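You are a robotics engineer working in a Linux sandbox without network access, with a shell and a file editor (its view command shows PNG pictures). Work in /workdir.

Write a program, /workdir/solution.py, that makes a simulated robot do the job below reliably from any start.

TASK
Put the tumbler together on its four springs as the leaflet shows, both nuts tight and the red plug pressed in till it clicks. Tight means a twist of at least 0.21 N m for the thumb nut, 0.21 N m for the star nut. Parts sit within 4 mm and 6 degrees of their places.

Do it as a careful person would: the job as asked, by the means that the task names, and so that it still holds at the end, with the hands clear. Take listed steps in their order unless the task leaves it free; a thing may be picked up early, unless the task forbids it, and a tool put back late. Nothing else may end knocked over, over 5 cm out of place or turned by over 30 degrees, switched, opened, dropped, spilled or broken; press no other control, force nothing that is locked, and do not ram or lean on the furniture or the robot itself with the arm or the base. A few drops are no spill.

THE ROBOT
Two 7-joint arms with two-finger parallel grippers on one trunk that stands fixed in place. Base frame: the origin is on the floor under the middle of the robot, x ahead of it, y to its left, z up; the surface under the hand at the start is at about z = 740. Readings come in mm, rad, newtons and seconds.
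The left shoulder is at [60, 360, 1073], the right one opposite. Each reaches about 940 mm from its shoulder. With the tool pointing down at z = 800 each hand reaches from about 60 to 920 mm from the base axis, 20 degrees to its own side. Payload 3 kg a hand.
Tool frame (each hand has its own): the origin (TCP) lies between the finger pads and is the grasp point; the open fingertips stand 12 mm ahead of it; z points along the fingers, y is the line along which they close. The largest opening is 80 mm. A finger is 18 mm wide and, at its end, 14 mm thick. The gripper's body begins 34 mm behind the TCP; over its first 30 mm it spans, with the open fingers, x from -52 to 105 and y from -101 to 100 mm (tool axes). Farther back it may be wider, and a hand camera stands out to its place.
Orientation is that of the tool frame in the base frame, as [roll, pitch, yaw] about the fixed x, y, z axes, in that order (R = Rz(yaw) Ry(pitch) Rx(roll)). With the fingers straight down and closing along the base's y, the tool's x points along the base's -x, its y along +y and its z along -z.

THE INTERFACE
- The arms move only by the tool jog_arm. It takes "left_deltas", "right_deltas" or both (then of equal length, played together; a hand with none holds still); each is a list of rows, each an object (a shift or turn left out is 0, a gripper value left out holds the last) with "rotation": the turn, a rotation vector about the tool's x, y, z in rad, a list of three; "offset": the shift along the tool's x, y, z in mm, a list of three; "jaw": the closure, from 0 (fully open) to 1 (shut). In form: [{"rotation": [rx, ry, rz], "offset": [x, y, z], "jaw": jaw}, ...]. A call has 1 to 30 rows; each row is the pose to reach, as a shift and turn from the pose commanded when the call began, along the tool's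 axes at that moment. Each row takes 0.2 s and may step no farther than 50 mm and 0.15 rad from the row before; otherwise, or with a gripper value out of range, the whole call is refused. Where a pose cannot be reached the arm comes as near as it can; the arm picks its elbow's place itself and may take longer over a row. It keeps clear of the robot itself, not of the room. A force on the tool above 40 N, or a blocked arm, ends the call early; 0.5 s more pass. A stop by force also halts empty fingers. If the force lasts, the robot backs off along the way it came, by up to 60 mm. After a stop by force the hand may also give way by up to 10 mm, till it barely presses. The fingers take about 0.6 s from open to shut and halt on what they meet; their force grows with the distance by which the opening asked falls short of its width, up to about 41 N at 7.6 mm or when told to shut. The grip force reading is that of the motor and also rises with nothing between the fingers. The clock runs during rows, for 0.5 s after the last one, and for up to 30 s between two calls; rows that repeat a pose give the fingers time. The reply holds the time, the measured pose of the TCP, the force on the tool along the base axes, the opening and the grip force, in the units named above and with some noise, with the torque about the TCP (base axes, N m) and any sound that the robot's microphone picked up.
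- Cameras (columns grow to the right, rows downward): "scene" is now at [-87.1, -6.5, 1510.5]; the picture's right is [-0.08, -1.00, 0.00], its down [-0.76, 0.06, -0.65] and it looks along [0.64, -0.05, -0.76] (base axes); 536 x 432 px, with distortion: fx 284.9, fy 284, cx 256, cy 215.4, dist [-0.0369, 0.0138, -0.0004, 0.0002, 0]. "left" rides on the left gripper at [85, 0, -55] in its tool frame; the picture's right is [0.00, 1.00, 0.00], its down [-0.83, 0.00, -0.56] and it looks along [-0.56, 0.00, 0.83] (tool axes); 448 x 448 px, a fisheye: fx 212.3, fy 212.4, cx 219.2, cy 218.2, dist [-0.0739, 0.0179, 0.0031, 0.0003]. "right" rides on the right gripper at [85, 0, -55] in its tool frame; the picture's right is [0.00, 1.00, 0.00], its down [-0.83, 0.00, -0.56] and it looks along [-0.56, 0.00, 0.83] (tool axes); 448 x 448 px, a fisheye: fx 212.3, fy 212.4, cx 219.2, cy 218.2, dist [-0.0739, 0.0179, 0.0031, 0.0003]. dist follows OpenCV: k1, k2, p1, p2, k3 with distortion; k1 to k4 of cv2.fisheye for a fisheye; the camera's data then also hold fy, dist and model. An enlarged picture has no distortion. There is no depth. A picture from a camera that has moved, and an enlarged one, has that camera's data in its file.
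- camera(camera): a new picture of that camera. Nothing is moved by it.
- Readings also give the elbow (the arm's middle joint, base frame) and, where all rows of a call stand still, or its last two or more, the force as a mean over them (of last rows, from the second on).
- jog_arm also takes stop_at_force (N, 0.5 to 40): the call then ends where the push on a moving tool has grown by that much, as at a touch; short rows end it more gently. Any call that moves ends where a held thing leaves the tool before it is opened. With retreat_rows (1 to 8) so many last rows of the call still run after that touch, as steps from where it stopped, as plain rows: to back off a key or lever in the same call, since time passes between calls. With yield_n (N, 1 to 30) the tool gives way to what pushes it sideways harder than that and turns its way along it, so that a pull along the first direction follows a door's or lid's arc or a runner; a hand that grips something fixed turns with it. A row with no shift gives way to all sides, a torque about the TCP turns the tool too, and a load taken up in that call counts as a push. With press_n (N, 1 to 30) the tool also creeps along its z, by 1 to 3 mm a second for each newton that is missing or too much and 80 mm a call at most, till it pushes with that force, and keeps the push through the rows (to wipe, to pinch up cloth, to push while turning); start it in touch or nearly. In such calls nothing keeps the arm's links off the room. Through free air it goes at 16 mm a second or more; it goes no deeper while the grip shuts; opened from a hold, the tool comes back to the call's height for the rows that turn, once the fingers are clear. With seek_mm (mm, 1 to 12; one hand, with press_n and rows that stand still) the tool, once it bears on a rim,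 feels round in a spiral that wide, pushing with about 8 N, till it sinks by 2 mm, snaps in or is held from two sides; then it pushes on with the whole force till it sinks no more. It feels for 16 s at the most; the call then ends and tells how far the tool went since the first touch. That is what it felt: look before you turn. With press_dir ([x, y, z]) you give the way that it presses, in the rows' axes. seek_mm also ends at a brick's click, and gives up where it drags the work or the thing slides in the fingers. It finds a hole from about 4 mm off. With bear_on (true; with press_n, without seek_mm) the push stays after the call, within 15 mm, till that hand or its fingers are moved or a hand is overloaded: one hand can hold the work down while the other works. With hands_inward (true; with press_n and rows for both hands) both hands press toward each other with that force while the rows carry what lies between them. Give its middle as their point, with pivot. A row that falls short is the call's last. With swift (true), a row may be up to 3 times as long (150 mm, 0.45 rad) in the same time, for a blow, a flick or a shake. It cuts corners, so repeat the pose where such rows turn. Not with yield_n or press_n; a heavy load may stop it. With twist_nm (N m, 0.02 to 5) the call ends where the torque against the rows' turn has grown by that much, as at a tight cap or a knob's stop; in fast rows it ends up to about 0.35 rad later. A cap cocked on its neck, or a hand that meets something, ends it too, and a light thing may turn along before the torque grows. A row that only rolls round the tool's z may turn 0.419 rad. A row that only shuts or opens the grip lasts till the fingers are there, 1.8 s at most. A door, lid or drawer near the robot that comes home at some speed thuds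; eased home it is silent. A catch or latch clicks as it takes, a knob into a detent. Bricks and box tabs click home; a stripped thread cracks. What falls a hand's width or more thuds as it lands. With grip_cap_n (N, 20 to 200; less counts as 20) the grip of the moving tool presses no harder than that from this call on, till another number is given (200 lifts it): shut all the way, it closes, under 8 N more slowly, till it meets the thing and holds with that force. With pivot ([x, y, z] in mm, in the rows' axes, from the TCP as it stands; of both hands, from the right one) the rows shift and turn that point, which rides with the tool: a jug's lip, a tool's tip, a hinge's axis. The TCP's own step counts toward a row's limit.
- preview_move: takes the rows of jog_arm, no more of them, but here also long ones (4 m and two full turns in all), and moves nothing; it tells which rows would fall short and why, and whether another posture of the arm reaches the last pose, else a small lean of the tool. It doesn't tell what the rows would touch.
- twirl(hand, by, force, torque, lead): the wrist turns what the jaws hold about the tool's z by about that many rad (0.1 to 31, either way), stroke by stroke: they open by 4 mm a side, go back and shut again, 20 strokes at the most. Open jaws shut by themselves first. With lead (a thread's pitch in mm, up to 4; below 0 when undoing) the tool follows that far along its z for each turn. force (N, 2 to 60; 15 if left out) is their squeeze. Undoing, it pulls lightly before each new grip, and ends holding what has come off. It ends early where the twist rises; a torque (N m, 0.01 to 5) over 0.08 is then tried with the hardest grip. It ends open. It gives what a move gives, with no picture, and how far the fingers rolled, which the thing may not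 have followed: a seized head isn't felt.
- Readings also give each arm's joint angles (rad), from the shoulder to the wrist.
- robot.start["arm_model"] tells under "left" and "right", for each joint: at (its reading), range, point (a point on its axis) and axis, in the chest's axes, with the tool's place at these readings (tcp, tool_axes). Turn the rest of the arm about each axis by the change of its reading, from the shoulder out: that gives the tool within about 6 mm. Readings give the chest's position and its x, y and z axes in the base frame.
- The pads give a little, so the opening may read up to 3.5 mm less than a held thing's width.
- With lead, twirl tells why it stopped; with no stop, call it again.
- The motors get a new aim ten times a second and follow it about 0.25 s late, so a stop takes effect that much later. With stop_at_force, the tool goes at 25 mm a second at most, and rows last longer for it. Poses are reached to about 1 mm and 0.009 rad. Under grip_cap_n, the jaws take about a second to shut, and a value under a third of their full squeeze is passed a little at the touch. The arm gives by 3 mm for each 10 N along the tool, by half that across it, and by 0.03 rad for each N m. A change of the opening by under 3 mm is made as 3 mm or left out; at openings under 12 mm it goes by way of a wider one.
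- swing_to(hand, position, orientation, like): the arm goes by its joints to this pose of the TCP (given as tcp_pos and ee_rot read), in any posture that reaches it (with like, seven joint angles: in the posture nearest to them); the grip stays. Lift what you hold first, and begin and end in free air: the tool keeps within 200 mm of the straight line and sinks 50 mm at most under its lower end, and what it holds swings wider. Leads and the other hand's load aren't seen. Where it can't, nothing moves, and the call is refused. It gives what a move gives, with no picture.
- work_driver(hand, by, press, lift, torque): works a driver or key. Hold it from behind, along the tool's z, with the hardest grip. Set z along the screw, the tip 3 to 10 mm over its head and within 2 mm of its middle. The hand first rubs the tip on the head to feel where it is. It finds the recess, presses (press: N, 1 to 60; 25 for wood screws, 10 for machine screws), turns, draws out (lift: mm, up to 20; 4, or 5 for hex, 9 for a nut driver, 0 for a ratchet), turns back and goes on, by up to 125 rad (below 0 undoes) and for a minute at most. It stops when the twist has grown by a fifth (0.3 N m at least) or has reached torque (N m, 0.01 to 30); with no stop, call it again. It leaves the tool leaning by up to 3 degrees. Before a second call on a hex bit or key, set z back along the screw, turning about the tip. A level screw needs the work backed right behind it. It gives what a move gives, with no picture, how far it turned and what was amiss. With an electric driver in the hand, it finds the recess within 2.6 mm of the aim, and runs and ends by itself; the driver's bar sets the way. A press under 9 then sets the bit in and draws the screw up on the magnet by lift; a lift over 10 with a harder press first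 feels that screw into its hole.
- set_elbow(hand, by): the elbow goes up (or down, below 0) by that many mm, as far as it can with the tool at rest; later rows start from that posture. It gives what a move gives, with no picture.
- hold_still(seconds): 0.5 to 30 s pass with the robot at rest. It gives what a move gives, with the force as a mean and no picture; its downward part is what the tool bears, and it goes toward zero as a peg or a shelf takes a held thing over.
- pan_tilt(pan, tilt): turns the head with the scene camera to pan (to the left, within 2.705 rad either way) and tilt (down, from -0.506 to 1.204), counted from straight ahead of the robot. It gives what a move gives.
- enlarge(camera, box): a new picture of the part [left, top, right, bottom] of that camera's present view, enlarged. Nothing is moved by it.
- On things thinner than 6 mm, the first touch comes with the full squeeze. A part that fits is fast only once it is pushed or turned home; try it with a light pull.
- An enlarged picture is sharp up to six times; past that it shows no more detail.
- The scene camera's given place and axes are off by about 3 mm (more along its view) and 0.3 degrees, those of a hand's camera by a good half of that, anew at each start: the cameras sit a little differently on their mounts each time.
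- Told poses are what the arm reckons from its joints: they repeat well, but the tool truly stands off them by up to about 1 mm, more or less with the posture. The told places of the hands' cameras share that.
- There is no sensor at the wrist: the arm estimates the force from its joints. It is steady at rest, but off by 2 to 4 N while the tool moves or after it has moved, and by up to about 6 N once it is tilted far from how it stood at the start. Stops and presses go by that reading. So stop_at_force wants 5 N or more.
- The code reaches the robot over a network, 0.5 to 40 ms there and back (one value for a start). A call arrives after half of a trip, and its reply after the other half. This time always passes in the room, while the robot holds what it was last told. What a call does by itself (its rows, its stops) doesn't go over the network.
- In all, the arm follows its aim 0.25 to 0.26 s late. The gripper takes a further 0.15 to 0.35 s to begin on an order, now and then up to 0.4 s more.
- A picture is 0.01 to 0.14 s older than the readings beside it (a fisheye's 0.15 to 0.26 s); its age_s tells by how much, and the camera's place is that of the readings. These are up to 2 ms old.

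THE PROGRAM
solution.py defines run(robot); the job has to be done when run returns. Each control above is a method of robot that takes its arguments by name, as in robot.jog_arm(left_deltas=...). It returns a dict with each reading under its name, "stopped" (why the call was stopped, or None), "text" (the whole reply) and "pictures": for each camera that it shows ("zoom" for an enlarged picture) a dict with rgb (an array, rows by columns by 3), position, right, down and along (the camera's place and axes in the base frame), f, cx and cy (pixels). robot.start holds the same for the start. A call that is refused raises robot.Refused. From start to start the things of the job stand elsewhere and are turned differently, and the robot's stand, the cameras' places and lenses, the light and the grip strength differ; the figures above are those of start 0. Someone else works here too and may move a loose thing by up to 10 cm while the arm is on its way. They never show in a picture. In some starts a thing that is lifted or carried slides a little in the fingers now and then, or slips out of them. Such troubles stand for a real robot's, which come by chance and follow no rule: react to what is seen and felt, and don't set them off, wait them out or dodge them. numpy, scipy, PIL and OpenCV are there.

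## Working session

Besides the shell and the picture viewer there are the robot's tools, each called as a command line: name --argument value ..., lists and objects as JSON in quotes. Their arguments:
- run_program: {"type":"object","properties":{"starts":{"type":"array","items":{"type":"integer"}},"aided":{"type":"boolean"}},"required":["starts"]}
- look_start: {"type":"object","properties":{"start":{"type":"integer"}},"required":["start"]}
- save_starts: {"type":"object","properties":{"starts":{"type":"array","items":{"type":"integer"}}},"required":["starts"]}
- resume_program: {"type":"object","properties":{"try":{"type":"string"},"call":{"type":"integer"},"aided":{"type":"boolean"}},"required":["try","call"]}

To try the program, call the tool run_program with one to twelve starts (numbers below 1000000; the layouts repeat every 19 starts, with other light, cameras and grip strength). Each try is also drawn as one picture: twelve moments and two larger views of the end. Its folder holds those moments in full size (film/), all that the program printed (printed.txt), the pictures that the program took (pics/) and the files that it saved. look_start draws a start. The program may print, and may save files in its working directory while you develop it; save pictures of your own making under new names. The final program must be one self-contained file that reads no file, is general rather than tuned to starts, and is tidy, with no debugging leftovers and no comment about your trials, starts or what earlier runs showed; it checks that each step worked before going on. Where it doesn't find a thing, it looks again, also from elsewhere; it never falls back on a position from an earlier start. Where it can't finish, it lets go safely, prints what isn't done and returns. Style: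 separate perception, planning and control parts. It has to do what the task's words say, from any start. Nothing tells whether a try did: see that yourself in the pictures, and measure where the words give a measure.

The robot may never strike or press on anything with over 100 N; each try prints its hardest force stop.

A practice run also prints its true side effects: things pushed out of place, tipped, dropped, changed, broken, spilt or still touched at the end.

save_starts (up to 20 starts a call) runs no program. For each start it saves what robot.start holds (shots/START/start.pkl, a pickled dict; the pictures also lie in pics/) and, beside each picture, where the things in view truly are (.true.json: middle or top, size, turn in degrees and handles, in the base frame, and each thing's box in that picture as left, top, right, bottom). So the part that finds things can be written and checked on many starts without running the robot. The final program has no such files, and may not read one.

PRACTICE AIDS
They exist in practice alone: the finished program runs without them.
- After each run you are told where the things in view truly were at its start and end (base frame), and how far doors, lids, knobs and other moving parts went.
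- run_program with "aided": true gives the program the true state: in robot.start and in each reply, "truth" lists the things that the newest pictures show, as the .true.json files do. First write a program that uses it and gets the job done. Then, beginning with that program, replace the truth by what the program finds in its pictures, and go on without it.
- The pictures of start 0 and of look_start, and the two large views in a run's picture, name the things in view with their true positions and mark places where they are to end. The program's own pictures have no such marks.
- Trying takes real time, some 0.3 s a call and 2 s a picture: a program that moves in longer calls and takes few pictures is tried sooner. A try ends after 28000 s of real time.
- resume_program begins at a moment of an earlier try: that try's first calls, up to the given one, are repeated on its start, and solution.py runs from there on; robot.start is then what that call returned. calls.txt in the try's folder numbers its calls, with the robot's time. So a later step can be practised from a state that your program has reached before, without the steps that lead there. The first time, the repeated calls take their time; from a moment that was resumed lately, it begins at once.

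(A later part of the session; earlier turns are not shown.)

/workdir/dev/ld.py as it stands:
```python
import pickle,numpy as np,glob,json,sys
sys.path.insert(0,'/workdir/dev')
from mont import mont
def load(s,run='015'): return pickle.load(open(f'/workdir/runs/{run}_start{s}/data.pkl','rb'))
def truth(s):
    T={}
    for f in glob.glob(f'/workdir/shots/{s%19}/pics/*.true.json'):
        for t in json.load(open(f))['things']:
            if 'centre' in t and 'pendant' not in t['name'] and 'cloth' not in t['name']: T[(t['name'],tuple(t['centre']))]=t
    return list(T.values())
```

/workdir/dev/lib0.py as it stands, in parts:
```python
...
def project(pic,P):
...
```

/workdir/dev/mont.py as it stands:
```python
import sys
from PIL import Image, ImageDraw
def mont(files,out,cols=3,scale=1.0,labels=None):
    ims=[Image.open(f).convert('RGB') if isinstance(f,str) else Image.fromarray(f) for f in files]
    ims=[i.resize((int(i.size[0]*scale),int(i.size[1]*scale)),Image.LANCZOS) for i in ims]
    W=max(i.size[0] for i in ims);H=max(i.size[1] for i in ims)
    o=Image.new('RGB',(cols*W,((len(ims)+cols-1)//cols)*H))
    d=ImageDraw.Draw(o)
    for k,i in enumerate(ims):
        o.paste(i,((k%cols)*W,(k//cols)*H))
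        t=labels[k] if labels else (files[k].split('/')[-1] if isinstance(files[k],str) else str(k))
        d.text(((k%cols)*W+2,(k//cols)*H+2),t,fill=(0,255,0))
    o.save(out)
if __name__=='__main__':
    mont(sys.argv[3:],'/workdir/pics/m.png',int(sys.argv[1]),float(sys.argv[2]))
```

View /workdir/pics/a.png

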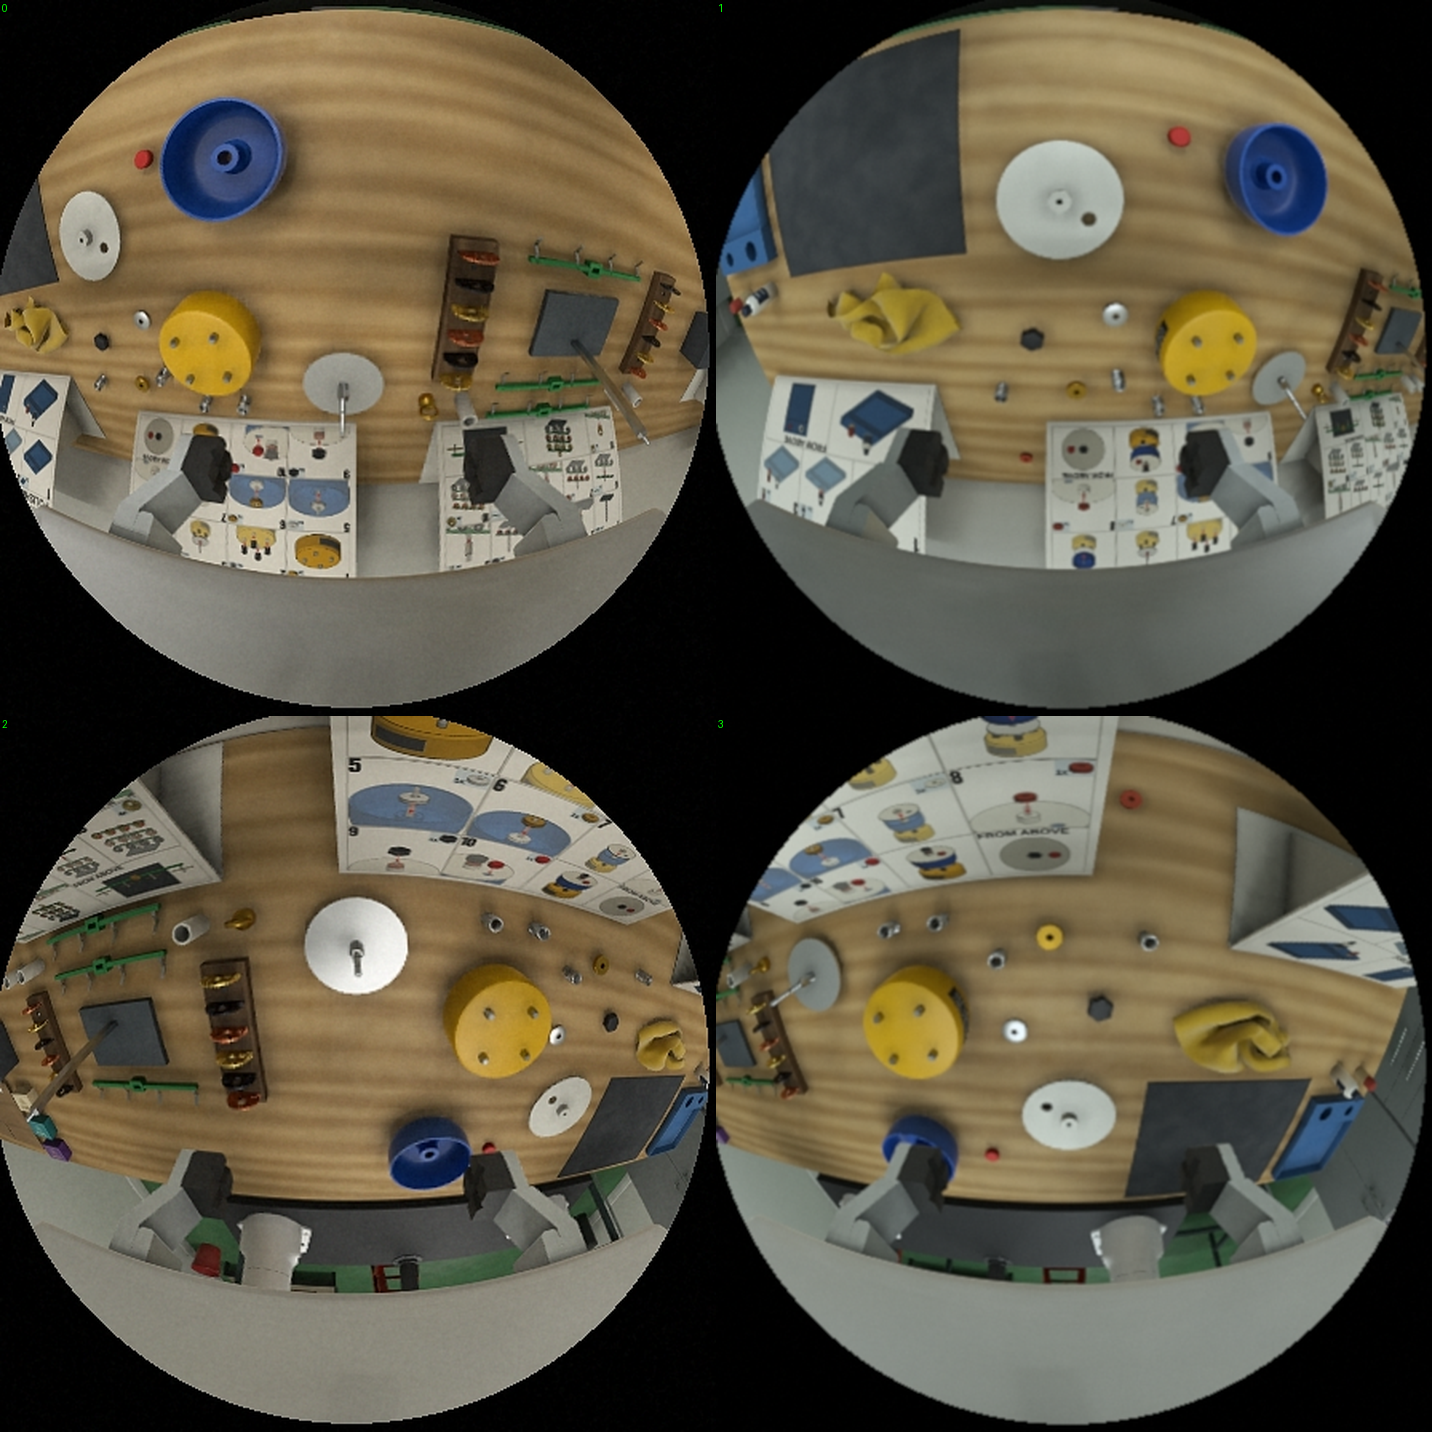

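```bash
cd /workdir; for r in 009 010 012 013; do echo "=== $r"; cut -c1-330 runs/${r}_start0/printed.txt | grep -v '^   T\|^  truth' | head -42; done
```

```text
=== 009
#1 grip right t=192.7 p=[539.  -15.5 904.3] err=[0. 0. 0.] [-0.001 -0.    -0.   ] F=[-0.1, -0.5, 1.4] T=[0.11, -0.04, 0.11] gap=38.4 gf=0.0  dt=2.1
#2 move right t=193.4 p=[539.1 -15.6 900.4] err=[ 0.1 -0.1  0.4] [0. 0. 0.] F=[-0.5, -0.1, 1.6] T=[-0.12, -0.08, 0.01] gap=38.4 gf=0.1  dt=0.6
#3 twirl right t=257.4 p=[538.5 -15.8 898.7] err=[0. 0. 0.] [0. 0. 0.] F=[0.7, -0.5, 0.2] T=[0.07, 0.25, 0.13] gap=45.4 gf=0.1 fingers rolled: 16.005 | strokes: 6 dt=139.4
{'stopped': None, 'clock': 257.4, 'fingers rolled': 16.005, 'strokes': 6}
#8 twirl right t=322.9 p=[538.9 -15.8 898.7] err=[0. 0. 0.] [0. 0. 0.] F=[0.6, -0.6, 0.3] T=[0.03, -0.04, 0.01] gap=45.4 gf=0.1 fingers rolled: 16.005 | strokes: 6 dt=179.3
{'stopped': None, 'clock': 322.9, 'fingers rolled': 16.005, 'strokes': 6}
#12 twirl right t=373.4 p=[538.7 -16.  899.2] err=[0. 0. 0.] [0. 0. 0.] F=[0.8, -1.8, -0.3] T=[0.21, -0.02, 0.05] gap=45.4 gf=0.0 fingers rolled: 8.273 | strokes: 5 | stopped: the twist at the wrist rose to the torque asked for dt=117.2
{'stopped': 'the twist at the wrist rose to the torque asked for', 'clock': 373.4, 'fingers rolled': 8.273, 'strokes': 5}
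#16 twirl right t=403.9 p=[538.7 -15.9 899.1] err=[0. 0. 0.] [0. 0. 0.] F=[0.9, -0.5, 0.1] T=[-0.07, 0.07, 0.05] gap=43.2 gf=0.0 fingers rolled: 3.054 | strokes: 4 | stopped: the twist at the wrist rose to the torque asked for dt=54.7
{'stopped': 'the twist at the wrist rose to the torque asked for', 'clock': 403.9, 'fingers rolled': 3.054, 'strokes': 4}
=== 010
free 375.6 yaw -96.1 Tz -0.01 F [0.3, -0.4, -0.8] 45.4  base:-107/0/776 plate:-109/0/877 bowl:-91/0/865 clamp:-70/0/874 thumb:23/0/886
free 376.8 yaw -98.8 Tz -0.07 F [0.4, -1.0, -0.2] 45.4  base:-107/0/776 plate:-109/0/877 bowl:-91/0/865 clamp:-70/0/874 thumb:23/0/886
free 377.9 yaw -96.2 Tz -0.09 F [0.4, -0.9, 0.6] 45.4  base:-107/0/776 plate:-109/0/877 bowl:-91/0/865 clamp:-70/0/874 thumb:23/0/886
free 379.1 yaw -93.5 Tz -0.01 F [-0.2, -0.4, 0.9] 45.4  base:-107/0/776 plate:-109/0/877 bowl:-91/0/865 clamp:-70/0/874 thumb:23/0/886
free 380.2 yaw -90.6 Tz 0.1 F [0.2, 0.0, 0.2] 45.4  base:-107/0/776 plate:-109/0/877 bowl:-91/0/865 clamp:-70/0/874 thumb:23/0/886
free 381.4 yaw -93.4 Tz -0.01 F [0.8, -0.1, 0.5] 45.4  base:-107/0/776 plate:-109/0/877 bowl:-91/0/865 clamp:-70/0/874 thumb:23/0/886
#13 grip right t=383.0 p=[538.7 -15.7 899.2] err=[0.2 0.  0. ] [0.    0.    0.007] F=[1.0, -0.2, 0.5] T=[-0.18, 0.06, 0.11] gap=27.2 gf=41.1  dt=3.1
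turn 384.1 yaw -94.6 Tz 0.25 F [1.1, -1.3, 0.6] 27.2  base:-107/0/776 plate:-110/0/877 bowl:-92/0/865 clamp:-71/0/875 thumb:22/0/886
turn 385.3 yaw -96.7 Tz 0.3 F [0.6, -1.0, 1.9] 27.2  base:-107/0/776 plate:-110/0/877 bowl:-92/0/865 clamp:-72/0/875 thumb:20/0/886
turn 386.4 yaw -98.6 Tz 0.39 F [0.5, -1.3, 1.3] 27.2  base:-107/0/776 plate:-111/0/878 bowl:-92/0/866 clamp:-72/0/875 thumb:18/0/887
turn 387.6 yaw -100.6 Tz 0.49 F [-0.1, -1.6, 3.5] 27.2  base:-107/0/776 plate:-111/0/878 bowl:-93/0/866 clamp:-72/0/875 thumb:16/0/887
turn 388.8 yaw -102.4 Tz 0.52 F [0.7, -1.4, 3.3] 27.2  base:-107/0/776 plate:-111/0/878 bowl:-93/0/866 clamp:-73/0/876 thumb:14/0/887
turn 389.9 yaw -104.4 Tz 0.55 F [0.0, 0.1, 3.5] 27.2  base:-107/0/776 plate:-112/0/879 bowl:-94/0/867 clamp:-74/0/876 thumb:12/0/888
turn 391.1 yaw -106.4 Tz 0.56 F [-0.7, -0.4, 3.5] 27.2  base:-107/0/776 plate:-113/0/879 bowl:-95/0/867 clamp:-75/0/877 thumb:10/0/888
turn 392.2 yaw -108.4 Tz 0.34 F [-0.4, -0.7, 5.1] 27.2  base:-107/0/776 plate:-115/0/880 bowl:-97/0/868 clamp:-76/0/877 thumb:8/0/889
turn 393.3 yaw -110.6 Tz 0.36 F [-0.9, -0.8, 7.3] 27.2  base:-107/0/776 plate:-117/0/881 bowl:-99/0/869 clamp:-78/0/878 thumb:6/0/889
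turn 394.5 yaw -112.8 Tz 0.26 F [-0.7, -1.7, 7.8] 27.2  base:-107/0/776 plate:-119/0/881 bowl:-101/0/869 clamp:-80/0/879 thumb:4/0/890
turn 395.6 yaw -114.8 Tz 0.37 F [-0.9, -3.2, 8.8] 27.2  base:-107/0/776 plate:-121/0/882 bowl:-102/0/870 clamp:-82/0/879 thumb:1/0/890
turn 397.0 yaw -116.9 Tz 0.36 F [-0.1, -1.9, 10.4] 27.2  base:-107/0/776 plate:-122/0/882 bowl:-104/0/870 clamp:-84/0/879 thumb:-1/0/891
turn 398.1 yaw -118.8 Tz 0.32 F [-0.8, -2.0, 9.1] 27.2  base:-107/0/776 plate:-124/0/882 bowl:-106/0/870 clamp:-85/0/880 thumb:-2/0/891
turn 399.3 yaw -120.8 Tz 0.38 F [0.3, -1.6, 9.5] 27.2  base:-107/0/776 plate:-126/0/882 bowl:-108/0/870 clamp:-87/0/880 thumb:-4/0/891
turn 400.4 yaw -122.9 Tz 0.25 F [-0.4, -1.5, 9.8] 27.2  base:-107/0/776 plate:-128/0/883 bowl:-110/0/871 clamp:-89/0/880 thumb:-6/0/891
turn 401.6 yaw -124.9 Tz 0.33 F [-1.2, -2.6, 9.9] 27.2  base:-107/0/776 plate:-129/0/883 bowl:-111/0/871 clamp:-91/0/880 thumb:-8/0/892
turn 402.7 yaw -126.6 Tz 0.38 F [-0.3, -0.8, 11.4] 27.2  base:-107/0/776 plate:-131/0/883 bowl:-113/0/871 clamp:-92/0/880 thumb:-10/0/892
turn 403.9 yaw -129.1 Tz 0.16 F [-0.4, -0.8, 12.2] 27.2  base:-107/0/776 plate:-133/0/883 bowl:-115/0/871 clamp:-95/0/880 thumb:-13/0/892
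turn 405.0 yaw -131.2 Tz 0.11 F [1.6, 0.7, 11.5] 27.2  base:-107/0/776 plate:-135/0/883 bowl:-117/0/871 clamp:-97/0/881 thumb:-15/0/892
turn 406.2 yaw -133.1 Tz 0.14 F [1.7, -0.7, 10.7] 27.2  base:-107/0/776 plate:-138/0/883 bowl:-119/0/871 clamp:-99/0/881 thumb:-17/0/892
turn 407.3 yaw -135.0 Tz 0.13 F [2.6, -0.4, 10.7] 27.2  base:-107/0/776 plate:-140/0/883 bowl:-122/0/871 clamp:-101/0/881 thumb:-19/0/892
turn 408.5 yaw -137.4 Tz 0.06 F [0.2, -0.3, 10.5] 27.2  base:-107/0/776 plate:-142/0/883 bowl:-124/0/871 clamp:-104/0/881 thumb:-22/0/892
#58 grip right t=410.0 p=[540.2 -15.3 905.4] err=[ 0.  -0.1  0.2] [0.002 0.001 0.   ] F=[-0.1, -0.7, 0.8] T=[0.13, 0.16, 0.03] gap=40.0 gf=0.0  dt=3.2
open 410.0 yaw -137.4 Tz 0.03 F [-0.1, -0.7, 0.8] 40.0  base:-107/0/776 plate:-143/0/884 bowl:-125/0/872 clamp:-105/0/881 thumb:-23/0/893
=== 012
first 439.1 [538.8, -16.4, 946.9] q7 1.721 Tz 0.13 F [0.6, -0.4, -0.7] 30.4  dt 6.5 base:-107/0/776 plate:-108/0/877 bowl:-90/0/865 lid:-106/0/902 rubber:-156/0/917 thumb:24/0/886 star:97/0/936
#3 grip right t=440.2 p=[539.2 -16.3 946.9] err=[0.4 0.1 0. ] [-0.002 -0.     0.   ] F=[0.9, -0.4, -0.2] T=[0.02, 0.16, 0.16] gap=41.3 gf=0.1  dt=3.4
back 443.3 [539.3, -16.6, 947.0] q7 -3.321 Tz 0.11 F [0.2, -0.6, -0.3] 41.3  dt 5.0 base:-107/0/776 plate:-108/0/877 bowl:-90/0/865 lid:-106/0/901 rubber:-156/0/917 thumb:24/0/886 star:97/0/936
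#6 grip right t=444.7 p=[539.2 -16.3 946.9] err=[-0.1  0.3 -0.1] [ 0.001  0.001 -0.01 ] F=[0.1, -0.9, -0.6] T=[0.16, 0.12, 0.04] gap=31.4 gf=18.9  dt=4.3
stroke 448.6 [539.4, -16.5, 946.5] q7 1.728 Tz -0.06 F [1.4, -0.6, -1.1] 31.4  dt 23.8 base:-107/0/776 plate:-109/0/877 bowl:-90/0/865 lid:-106/0/902 rubber:-157/0/917 thumb:24/0/886 star:157/0/936
#9 grip right t=450.2 p=[539.4 -16.4 947. ] err=[0.  0.1 0.5] [ 0.    -0.001 -0.   ] F=[1.4, -0.5, 0.3] T=[0.02, 0.1, 0.13] gap=41.3 gf=0.1  dt=3.4
back 453.4 [539.2, -16.1, 947.0] q7 -3.328 Tz -0.09 F [1.0, -0.6, 0.1] 41.3  dt 5.1 base:-107/0/776 plate:-108/0/877 bowl:-90/0/865 lid:-106/0/901 rubber:-156/0/917 thumb:24/0/886 star:157/0/935
#12 grip right t=454.7 p=[538.9 -16.4 946.8] err=[-0.3 -0.3 -0.2] [-0.    -0.    -0.008] F=[1.5, -0.1, 0.0] T=[-0.01, 0.1, 0.02] gap=31.0 gf=17.9  dt=4.3
stroke 459.0 [539.1, -16.4, 946.2] q7 1.726 Tz 0.06 F [1.4, -0.5, -1.9] 31.0  dt 26.5 base:-107/0/776 plate:-109/0/877 bowl:-91/0/865 lid:-107/0/902 rubber:-157/0/917 thumb:24/0/886 star:-142/0/935
#15 grip right t=460.9 p=[539.3 -16.4 947. ] err=[0.2 0.  0.8] [0. 0. 0.] F=[0.8, -0.3, 0.7] T=[-0.01, 0.15, 0.22] gap=41.0 gf=0.1  dt=4.3
back 464.0 [539.1, -16.4, 947.0] q7 -3.334 Tz 0.21 F [0.7, -0.3, 0.6] 41.0  dt 5.5 base:-107/0/776 plate:-109/0/877 bowl:-91/0/865 lid:-107/0/901 rubber:-157/0/917 thumb:24/0/886 star:-142/0/935
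#18 grip right t=465.4 p=[538.9 -16.3 947.1] err=[-0.2  0.1  0.1] [ 0.    -0.    -0.012] F=[0.3, -0.3, 0.5] T=[0.16, -0.11, 0.23] gap=30.4 gf=16.4  dt=4.2
stroke 469.2 [539.2, -16.6, 946.4] q7 1.728 Tz -0.04 F [0.1, -0.8, -1.5] 30.4  dt 23.2 base:-107/0/776 plate:-109/0/877 bowl:-91/0/865 lid:-106/0/902 rubber:-157/0/917 thumb:24/0/886 star:-82/0/934
#21 grip right t=471.1 p=[539.7 -16.7 947.2] err=[ 0.5 -0.1  0.8] [0. 0. 0.] F=[0.0, -1.4, -0.3] T=[0.16, -0.03, 0.0] gap=41.3 gf=0.0  dt=4.4
back 474.2 [539.6, -17.1, 946.8] q7 -3.332 Tz 0.14 F [0.2, -0.6, -0.2] 41.3  dt 4.9 base:-107/0/776 plate:-109/0/877 bowl:-90/0/865 lid:-106/0/901 rubber:-157/0/917 thumb:24/0/886 star:-82/0/934
#24 grip right t=475.8 p=[539.  -16.3 946.4] err=[-0.6  0.8 -0.4] [-0.008  0.003 -0.002] F=[0.8, -0.1, 0.0] T=[0.08, 0.13, 0.17] gap=31.0 gf=18.2  dt=4.9
stroke 479.7 [539.0, -16.8, 946.0] q7 1.728 Tz -0.07 F [0.6, -1.1, -2.0] 31.0  dt 21.4 base:-107/0/776 plate:-108/0/877 bowl:-90/0/865 lid:-106/0/902 rubber:-157/0/917 thumb:24/0/886 star:-22/0/933
#27 grip right t=481.4 p=[539.3 -16.7 947. ] err=[0.3 0.1 1. ] [0. 0. 0.] F=[0.7, -1.5, 0.0] T=[-0.04, -0.01, 0.02] gap=41.0 gf=0.0  dt=4.0
back 484.5 [539.3, -16.6, 947.1] q7 -3.33 Tz 0.02 F [1.1, -1.1, -0.1] 41.0  dt 5.6 base:-107/0/776 plate:-108/0/877 bowl:-90/0/865 lid:-106/0/901 rubber:-157/0/917 thumb:24/0/886 star:-22/0/933
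#30 grip right t=485.8 p=[539.1 -16.4 947.2] err=[-0.2  0.2  0.1] [-0.     0.    -0.012] F=[0.7, -0.5, -0.6] T=[0.01, -0.02, -0.12] gap=30.7 gf=17.2  dt=4.1
stroke 487.1 [539.0, -16.3, 947.0] q7 -2.354 Tz 0.23 F [0.5, -1.0, 0.9] 30.7 stopped in row 4 (right hand): the torque grew by the amount asked; the commanded pose is now the measured one dt 10.0 base:-107/0/776 plate:-108/0/877 bowl:-90/0/865 lid:-106/0/901 rubber:-156/0/917 thumb:24/0/886 star:-80/0/933
#36 grip right t=489.3 p=[539.  -16.3 947. ] err=[0. 0. 0.] [-0.     0.    -0.002] F=[0.7, -0.4, 0.7] T=[-0.07, 0.05, 0.21] gap=40.6 gf=0.1  dt=3.7
back 491.9 [539.5, -16.8, 947.5] q7 -3.646 Tz -0.07 F [1.2, -0.4, 0.8] 40.6 right hand out of reach, approached as far as the arm can: row 5 (row 5: joint 7 at its end (1 is at the shoulder); short by 0.0 mm and 0.105 rad) dt 4.9 base:-107/0/776 plate:-108/0/877 bowl:-90/0/865 lid:-106/0/901 rubber:-156/0/917 star:-80/0/933
twirl 548.0 [539.1, -15.9, 945.3] q7 -0.717 Tz -0.07 F [0.6, -0.3, 0.0] 48.0 fingers rolled: 16.005 | strokes: 6 dt 212.0 base:-107/0/776 plate:-109/0/877 bowl:-91/0/865 lid:-107/0/901 rubber:-157/0/917 star:133/0/930
twirl 563.9 [538.7, -15.5, 944.6] q7 -1.025 Tz -0.17 F [0.8, 0.5, -0.6] 47.7 fingers rolled: 0.559 | strokes: 2 | stopped: the twist at the wrist rose to the torque asked for dt 51.2 base:-107/0/776 plate:-107/0/877 bowl:-88/0/865 lid:-104/0/901 rubber:-155/0/917 star:133/0/930
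#45 move right t=565.9 p=[ 539.2  -16.  1000.8] err=[0.2 0.  0.8] [0. 0. 0.] F=[0.0, -1.4, -0.4] T=[-0.01, -0.15, 0.05] gap=47.7 gf=0.1  dt=1.6
#46 move right t=569.3 p=[ 404.7 -177.7 1000.1] err=[-0.3  0.3  0.1] [ 0.004 -0.005  0.002] F=[1.4, 0.3, 1.3] T=[-0.09, 0.21, -0.08] gap=39.7 gf=0.0  dt=5.5
#48 move right t=571.1 p=[ 404.5 -177.8  800.8] err=[-0.5  0.2  0.8] [ 0.002 -0.002 -0.004] F=[1.5, -0.3, -0.2] T=[-0.01, 0.13, -0.01] gap=39.7 gf=0.1  dt=3.1
#49 move right t=572.2 p=[ 405.3 -177.8  760.1] err=[0.3 0.2 0.1] [ 0.004 -0.002 -0.005] F=[2.1, -1.0, 1.1] T=[0.01, 0.04, -0.16] gap=39.7 gf=0.1  dt=1.8
#50 grip right t=573.4 p=[ 405.3 -177.8  760.1] err=[0.3 0.2 0.1] [ 0.002 -0.002 -0.005] F=[2.0, -1.0, 1.1] T=[0.02, 0.04, -0.15] gap=23.0 gf=41.4  dt=1.9
#51 move right t=575.3 p=[ 404.4 -177.6  970. ] err=[-0.6  0.4  0. ] [-0.002  0.004 -0.002] F=[0.3, -1.2, -0.3] T=[0.09, 0.01, 0.07] gap=23.0 gf=40.7  dt=4.5
#53 move right t=577.8 p=[529.9 -53.6 970.3] err=[0.6 0.2 0.3] [-0.003 -0.001  0.003] F=[-0.8, -1.5, 0.0] T=[0.08, -0.21, -0.19] gap=23.0 gf=41.0  dt=5.9
#56 move right t=580.0 p=[529.1 -54.1 923.6] err=[-0.2 -0.3  0.6] [-0.003 -0.001  0.   ] F=[0.2, -0.8, 0.5] T=[0.03, 0.07, 0.01] gap=23.0 gf=40.8  dt=2.6
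#59 move right t=582.9 p=[529.3 -54.1 914.3] err=[0. 0. 0.] [0. 0. 0.] F=[0.8, -1.1, 1.1] T=[0.06, -0.06, -0.05] gap=23.0 gf=41.7 stopped in row 7 (right hand): TOUCH dt=3.2
=== 013
#1 move right t=584.8 p=[529.5 -54.  914.2] err=[0.1 0.  1.1] [0. 0. 0.] F=[0.8, -1.4, 3.3] T=[0.11, -0.04, -0.01] gap=23.0 gf=41.0  dt=2.3
    base:-107/0/776 plate:-107/0/877 bowl:-89/0/865 lid:-105/0/901 rubber:-155/0/917 star:133/0/930 [[529.0, -54.0, 903.0]] {'stopped': None, 'clock': 584.8, "right joints allow a turn about the tool's z of": [2.618, -3.665]}
#4 move right t=585.8 p=[529.7 -53.9 914.2] err=[0.3 0.1 2.3] [0. 0. 0.] F=[0.2, -1.9, 5.7] T=[0.07, -0.04, -0.03] gap=23.0 gf=40.9  dt=3.1
    base:-107/0/776 plate:-107/0/877 bowl:-89/0/865 lid:-105/0/901 rubber:-155/0/917 star:133/0/930 [[529.0, -54.0, 903.0]] {'stopped': None, 'clock': 585.8, "right joints allow a turn about the tool's z of": [2.793, -3.665]}
#7 move right t=586.8 p=[529.9 -53.6 914.2] err=[0.5 0.4 3.5] [-0.    -0.002  0.   ] F=[-0.3, -2.3, 8.2] T=[0.09, -0.04, -0.04] gap=23.0 gf=41.2  dt=3.0
    base:-107/0/776 plate:-107/0/877 bowl:-89/0/865 lid:-104/0/901 rubber:-155/0/917 star:133/0/930 [[530.0, -54.0, 903.0]] {'stopped': None, 'clock': 586.8, "right joints allow a turn about the tool's z of": [2.793, -3.665]}
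#10 move right t=587.8 p=[529.8 -53.3 913.9] err=[0.4 0.7 4.4] [-0.001 -0.004  0.   ] F=[0.3, -3.5, 12.9] T=[0.05, -0.04, -0.04] gap=23.0 gf=41.5  dt=3.1
    base:-107/0/776 plate:-107/0/877 bowl:-89/0/865 lid:-104/0/901 rubber:-155/0/917 star:133/0/930 [[530.0, -54.0, 903.0]] {'stopped': None, 'clock': 587.8, "right joints allow a turn about the tool's z of": [2.793, -3.665]}
#13 move right t=588.7 p=[529.9 -53.1 913.8] err=[0.5 0.9 5.5] [-0.    -0.002  0.   ] F=[-2.4, -4.6, 15.6] T=[0.06, -0.02, -0.05] gap=23.0 gf=40.5  dt=3.1
    base:-107/0/776 plate:-107/0/877 bowl:-88/0/865 lid:-104/0/901 rubber:-155/0/917 star:133/0/930 [[530.0, -54.0, 903.0]] {'stopped': None, 'clock': 588.7, "right joints allow a turn about the tool's z of": [2.793, -3.665]}
#16 move right t=589.7 p=[529.8 -53.2 913.8] err=[0.4 0.8 6.7] [ 0.001 -0.004  0.   ] F=[-0.9, -2.8, 17.2] T=[0.05, -0.09, -0.07] gap=23.0 gf=41.2  dt=2.2
    base:-107/0/776 plate:-107/0/877 bowl:-88/0/865 lid:-104/0/901 rubber:-155/0/917 star:133/0/930 [[530.0, -54.0, 903.0]] {'stopped': None, 'clock': 589.7, "right joints allow a turn about the tool's z of": [2.793, -3.665]}
#19 move right t=590.7 p=[529.8 -53.2 913.7] err=[0.4 0.8 7.8] [ 0.001 -0.005  0.   ] F=[-1.0, -3.2, 19.5] T=[0.05, -0.09, -0.05] gap=23.0 gf=41.2  dt=3.0
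    base:-107/0/776 plate:-107/0/877 bowl:-88/0/865 lid:-104/0/901 rubber:-155/0/917 star:133/0/930 [[530.0, -54.0, 903.0]] {'stopped': None, 'clock': 590.7, "right joints allow a turn about the tool's z of": [2.793, -3.665]}
#22 move right t=591.7 p=[529.5 -53.8 913.1] err=[0.1 0.2 8.4] [ 0.001 -0.002  0.   ] F=[-4.7, -5.8, 21.2] T=[0.07, 0.0, 0.06] gap=23.0 gf=40.9 heard: snap dt=3.2
    base:-107/0/776 plate:-107/0/877 bowl:-88/0/865 lid:-104/0/901 rubber:-155/0/917 star:133/0/930 [[529.0, -54.0, 902.0]] {'stopped': None, 'clock': 591.7, "right joints allow a turn about the tool's z of": [2.793, -3.665], 'heard': 'snap'}
#28 move right t=593.5 p=[529.  -53.5 913.1] err=[-0.4  0.5 -1.2] [ 0.001  0.002 -0.   ] F=[0.3, -0.1, -1.1] T=[0.06, 0.02, 0.0] gap=23.0 gf=41.0  dt=2.4
#29 grip right t=594.6 p=[529.  -53.5 914.2] err=[-0.4  0.5 -0.1] [ 0.001  0.002 -0.   ] F=[0.3, -0.2, -0.2] T=[0.01, -0.13, 0.03] gap=40.3 gf=0.0  dt=2.1
#30 move right t=595.6 p=[529.9 -53.8 993.7] err=[ 0.5  0.2 -0.6] [ 0.002  0.002 -0.   ] F=[0.5, -2.4, 0.5] T=[0.13, 0.04, -0.15] gap=40.3 gf=0.1  dt=0.9
```

```bash
cd /workdir; cat > /tmp/v.py <<'E'
import sys; sys.path.insert(0,'dev')
from ld import *
from lib0 import project
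import cv2
out=[]
for s in (1,7,9):
    D=load(s); B=[t for t in truth(s) if t['name']=='tumbler base'][0]
    print(B)
    a=np.radians(B['yaw']-90)+np.radians(np.arange(-180,180,.75)); z=np.arange(810,735,-1.)
    A,Z=np.meshgrid(a,z); P=np.dstack([B['centre'][0]+70*np.cos(A),B['centre'][1]+70*np.sin(A),Z])
    for x in D:
        if x['tag'] in('A','B'):
            u=project(x['pic'],P).astype(np.float32); im=cv2.remap(x['pic']['rgb'],u[...,0],u[...,1],cv2.INTER_CUBIC)
            d=x['pic']['position']-P; d/=np.linalg.norm(d,axis=2,keepdims=True)
            im[(d[...,0]*np.cos(A)+d[...,1]*np.sin(A))<0.1]//=4
            im[::10,:6]=255
            out.append(im)
mont(out,'pics/a.png',2,1.6)
E
python /tmp/v.py; python - <<'E'
import pickle
d=pickle.load(open('/workdir/runs/004_start0/plate_under.pkl','rb')); from PIL import Image; Image.fromarray(d['pic']['rgb']).resize((896,896),Image.LANCZOS).save('/workdir/pics/b.png'); print({k:v for k,v in d['pic'].items() if k!='rgb'}); print({k:v for k,v in d['last'].items() if 'tcp' in k or 'rot' in k or 'joint' in k or 'elbow' in k})
E
```

```text
{'name': 'tumbler base', 'centre': [629.0, -15.0, 776.0], 'size': [140.0, 140.0, 73.0], 'yaw': 5.0, 'tilt': 0, 'foot_top_z': [740.0, 813.0], 'box': [93, 159, 160, 231]}
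{'name': 'tumbler base', 'centre': [555.0, 89.0, 776.0], 'size': [140.0, 140.0, 73.0], 'yaw': -101.0, 'tilt': 0, 'foot_top_z': [740.0, 813.0], 'box': [81, 110, 175, 206]}
{'name': 'tumbler base', 'centre': [590.0, -75.0, 776.0], 'size': [140.0, 140.0, 73.0], 'yaw': -90.0, 'tilt': 0, 'foot_top_z': [740.0, 813.0], 'box': [106, 163, 177, 240]}
{'position': array([ 559.6, -170.2,  899.4]), 'right': array([-1.e+00,  3.e-04, -5.e-04]), 'down': array([-5.000e-04,  9.660e-02,  9.953e-01]), 'along': array([ 3.000e-04,  9.953e-01, -9.660e-02]), 'f': 374.9, 'cx': 224.6, 'cy': -53.2, 'age_s': 0.229}
{'left_tcp_pos': [559.6, 60.0, 1080.0], 'left_ee_rot': [-3.138, 0.0, 1.57], 'left_joint angles': [-0.024, 0.12, 0.588, 1.918, -0.072, 1.127, -0.981], 'left_elbow': [167.0, 316.9, 1378.9], 'right_tcp_pos': [560.5, -73.8, 930.3], 'right_ee_rot': [-3.14, 0.876, -1.571], 'right_joint angles': [0.421, 0.26, -0.063, 2.22, 1.339, 0.848, -2.258], 'right_elbow': [209.0, -299.0, 1356.8], "right joints allow a turn about the tool's z of": [4.189, -1.396]}
```

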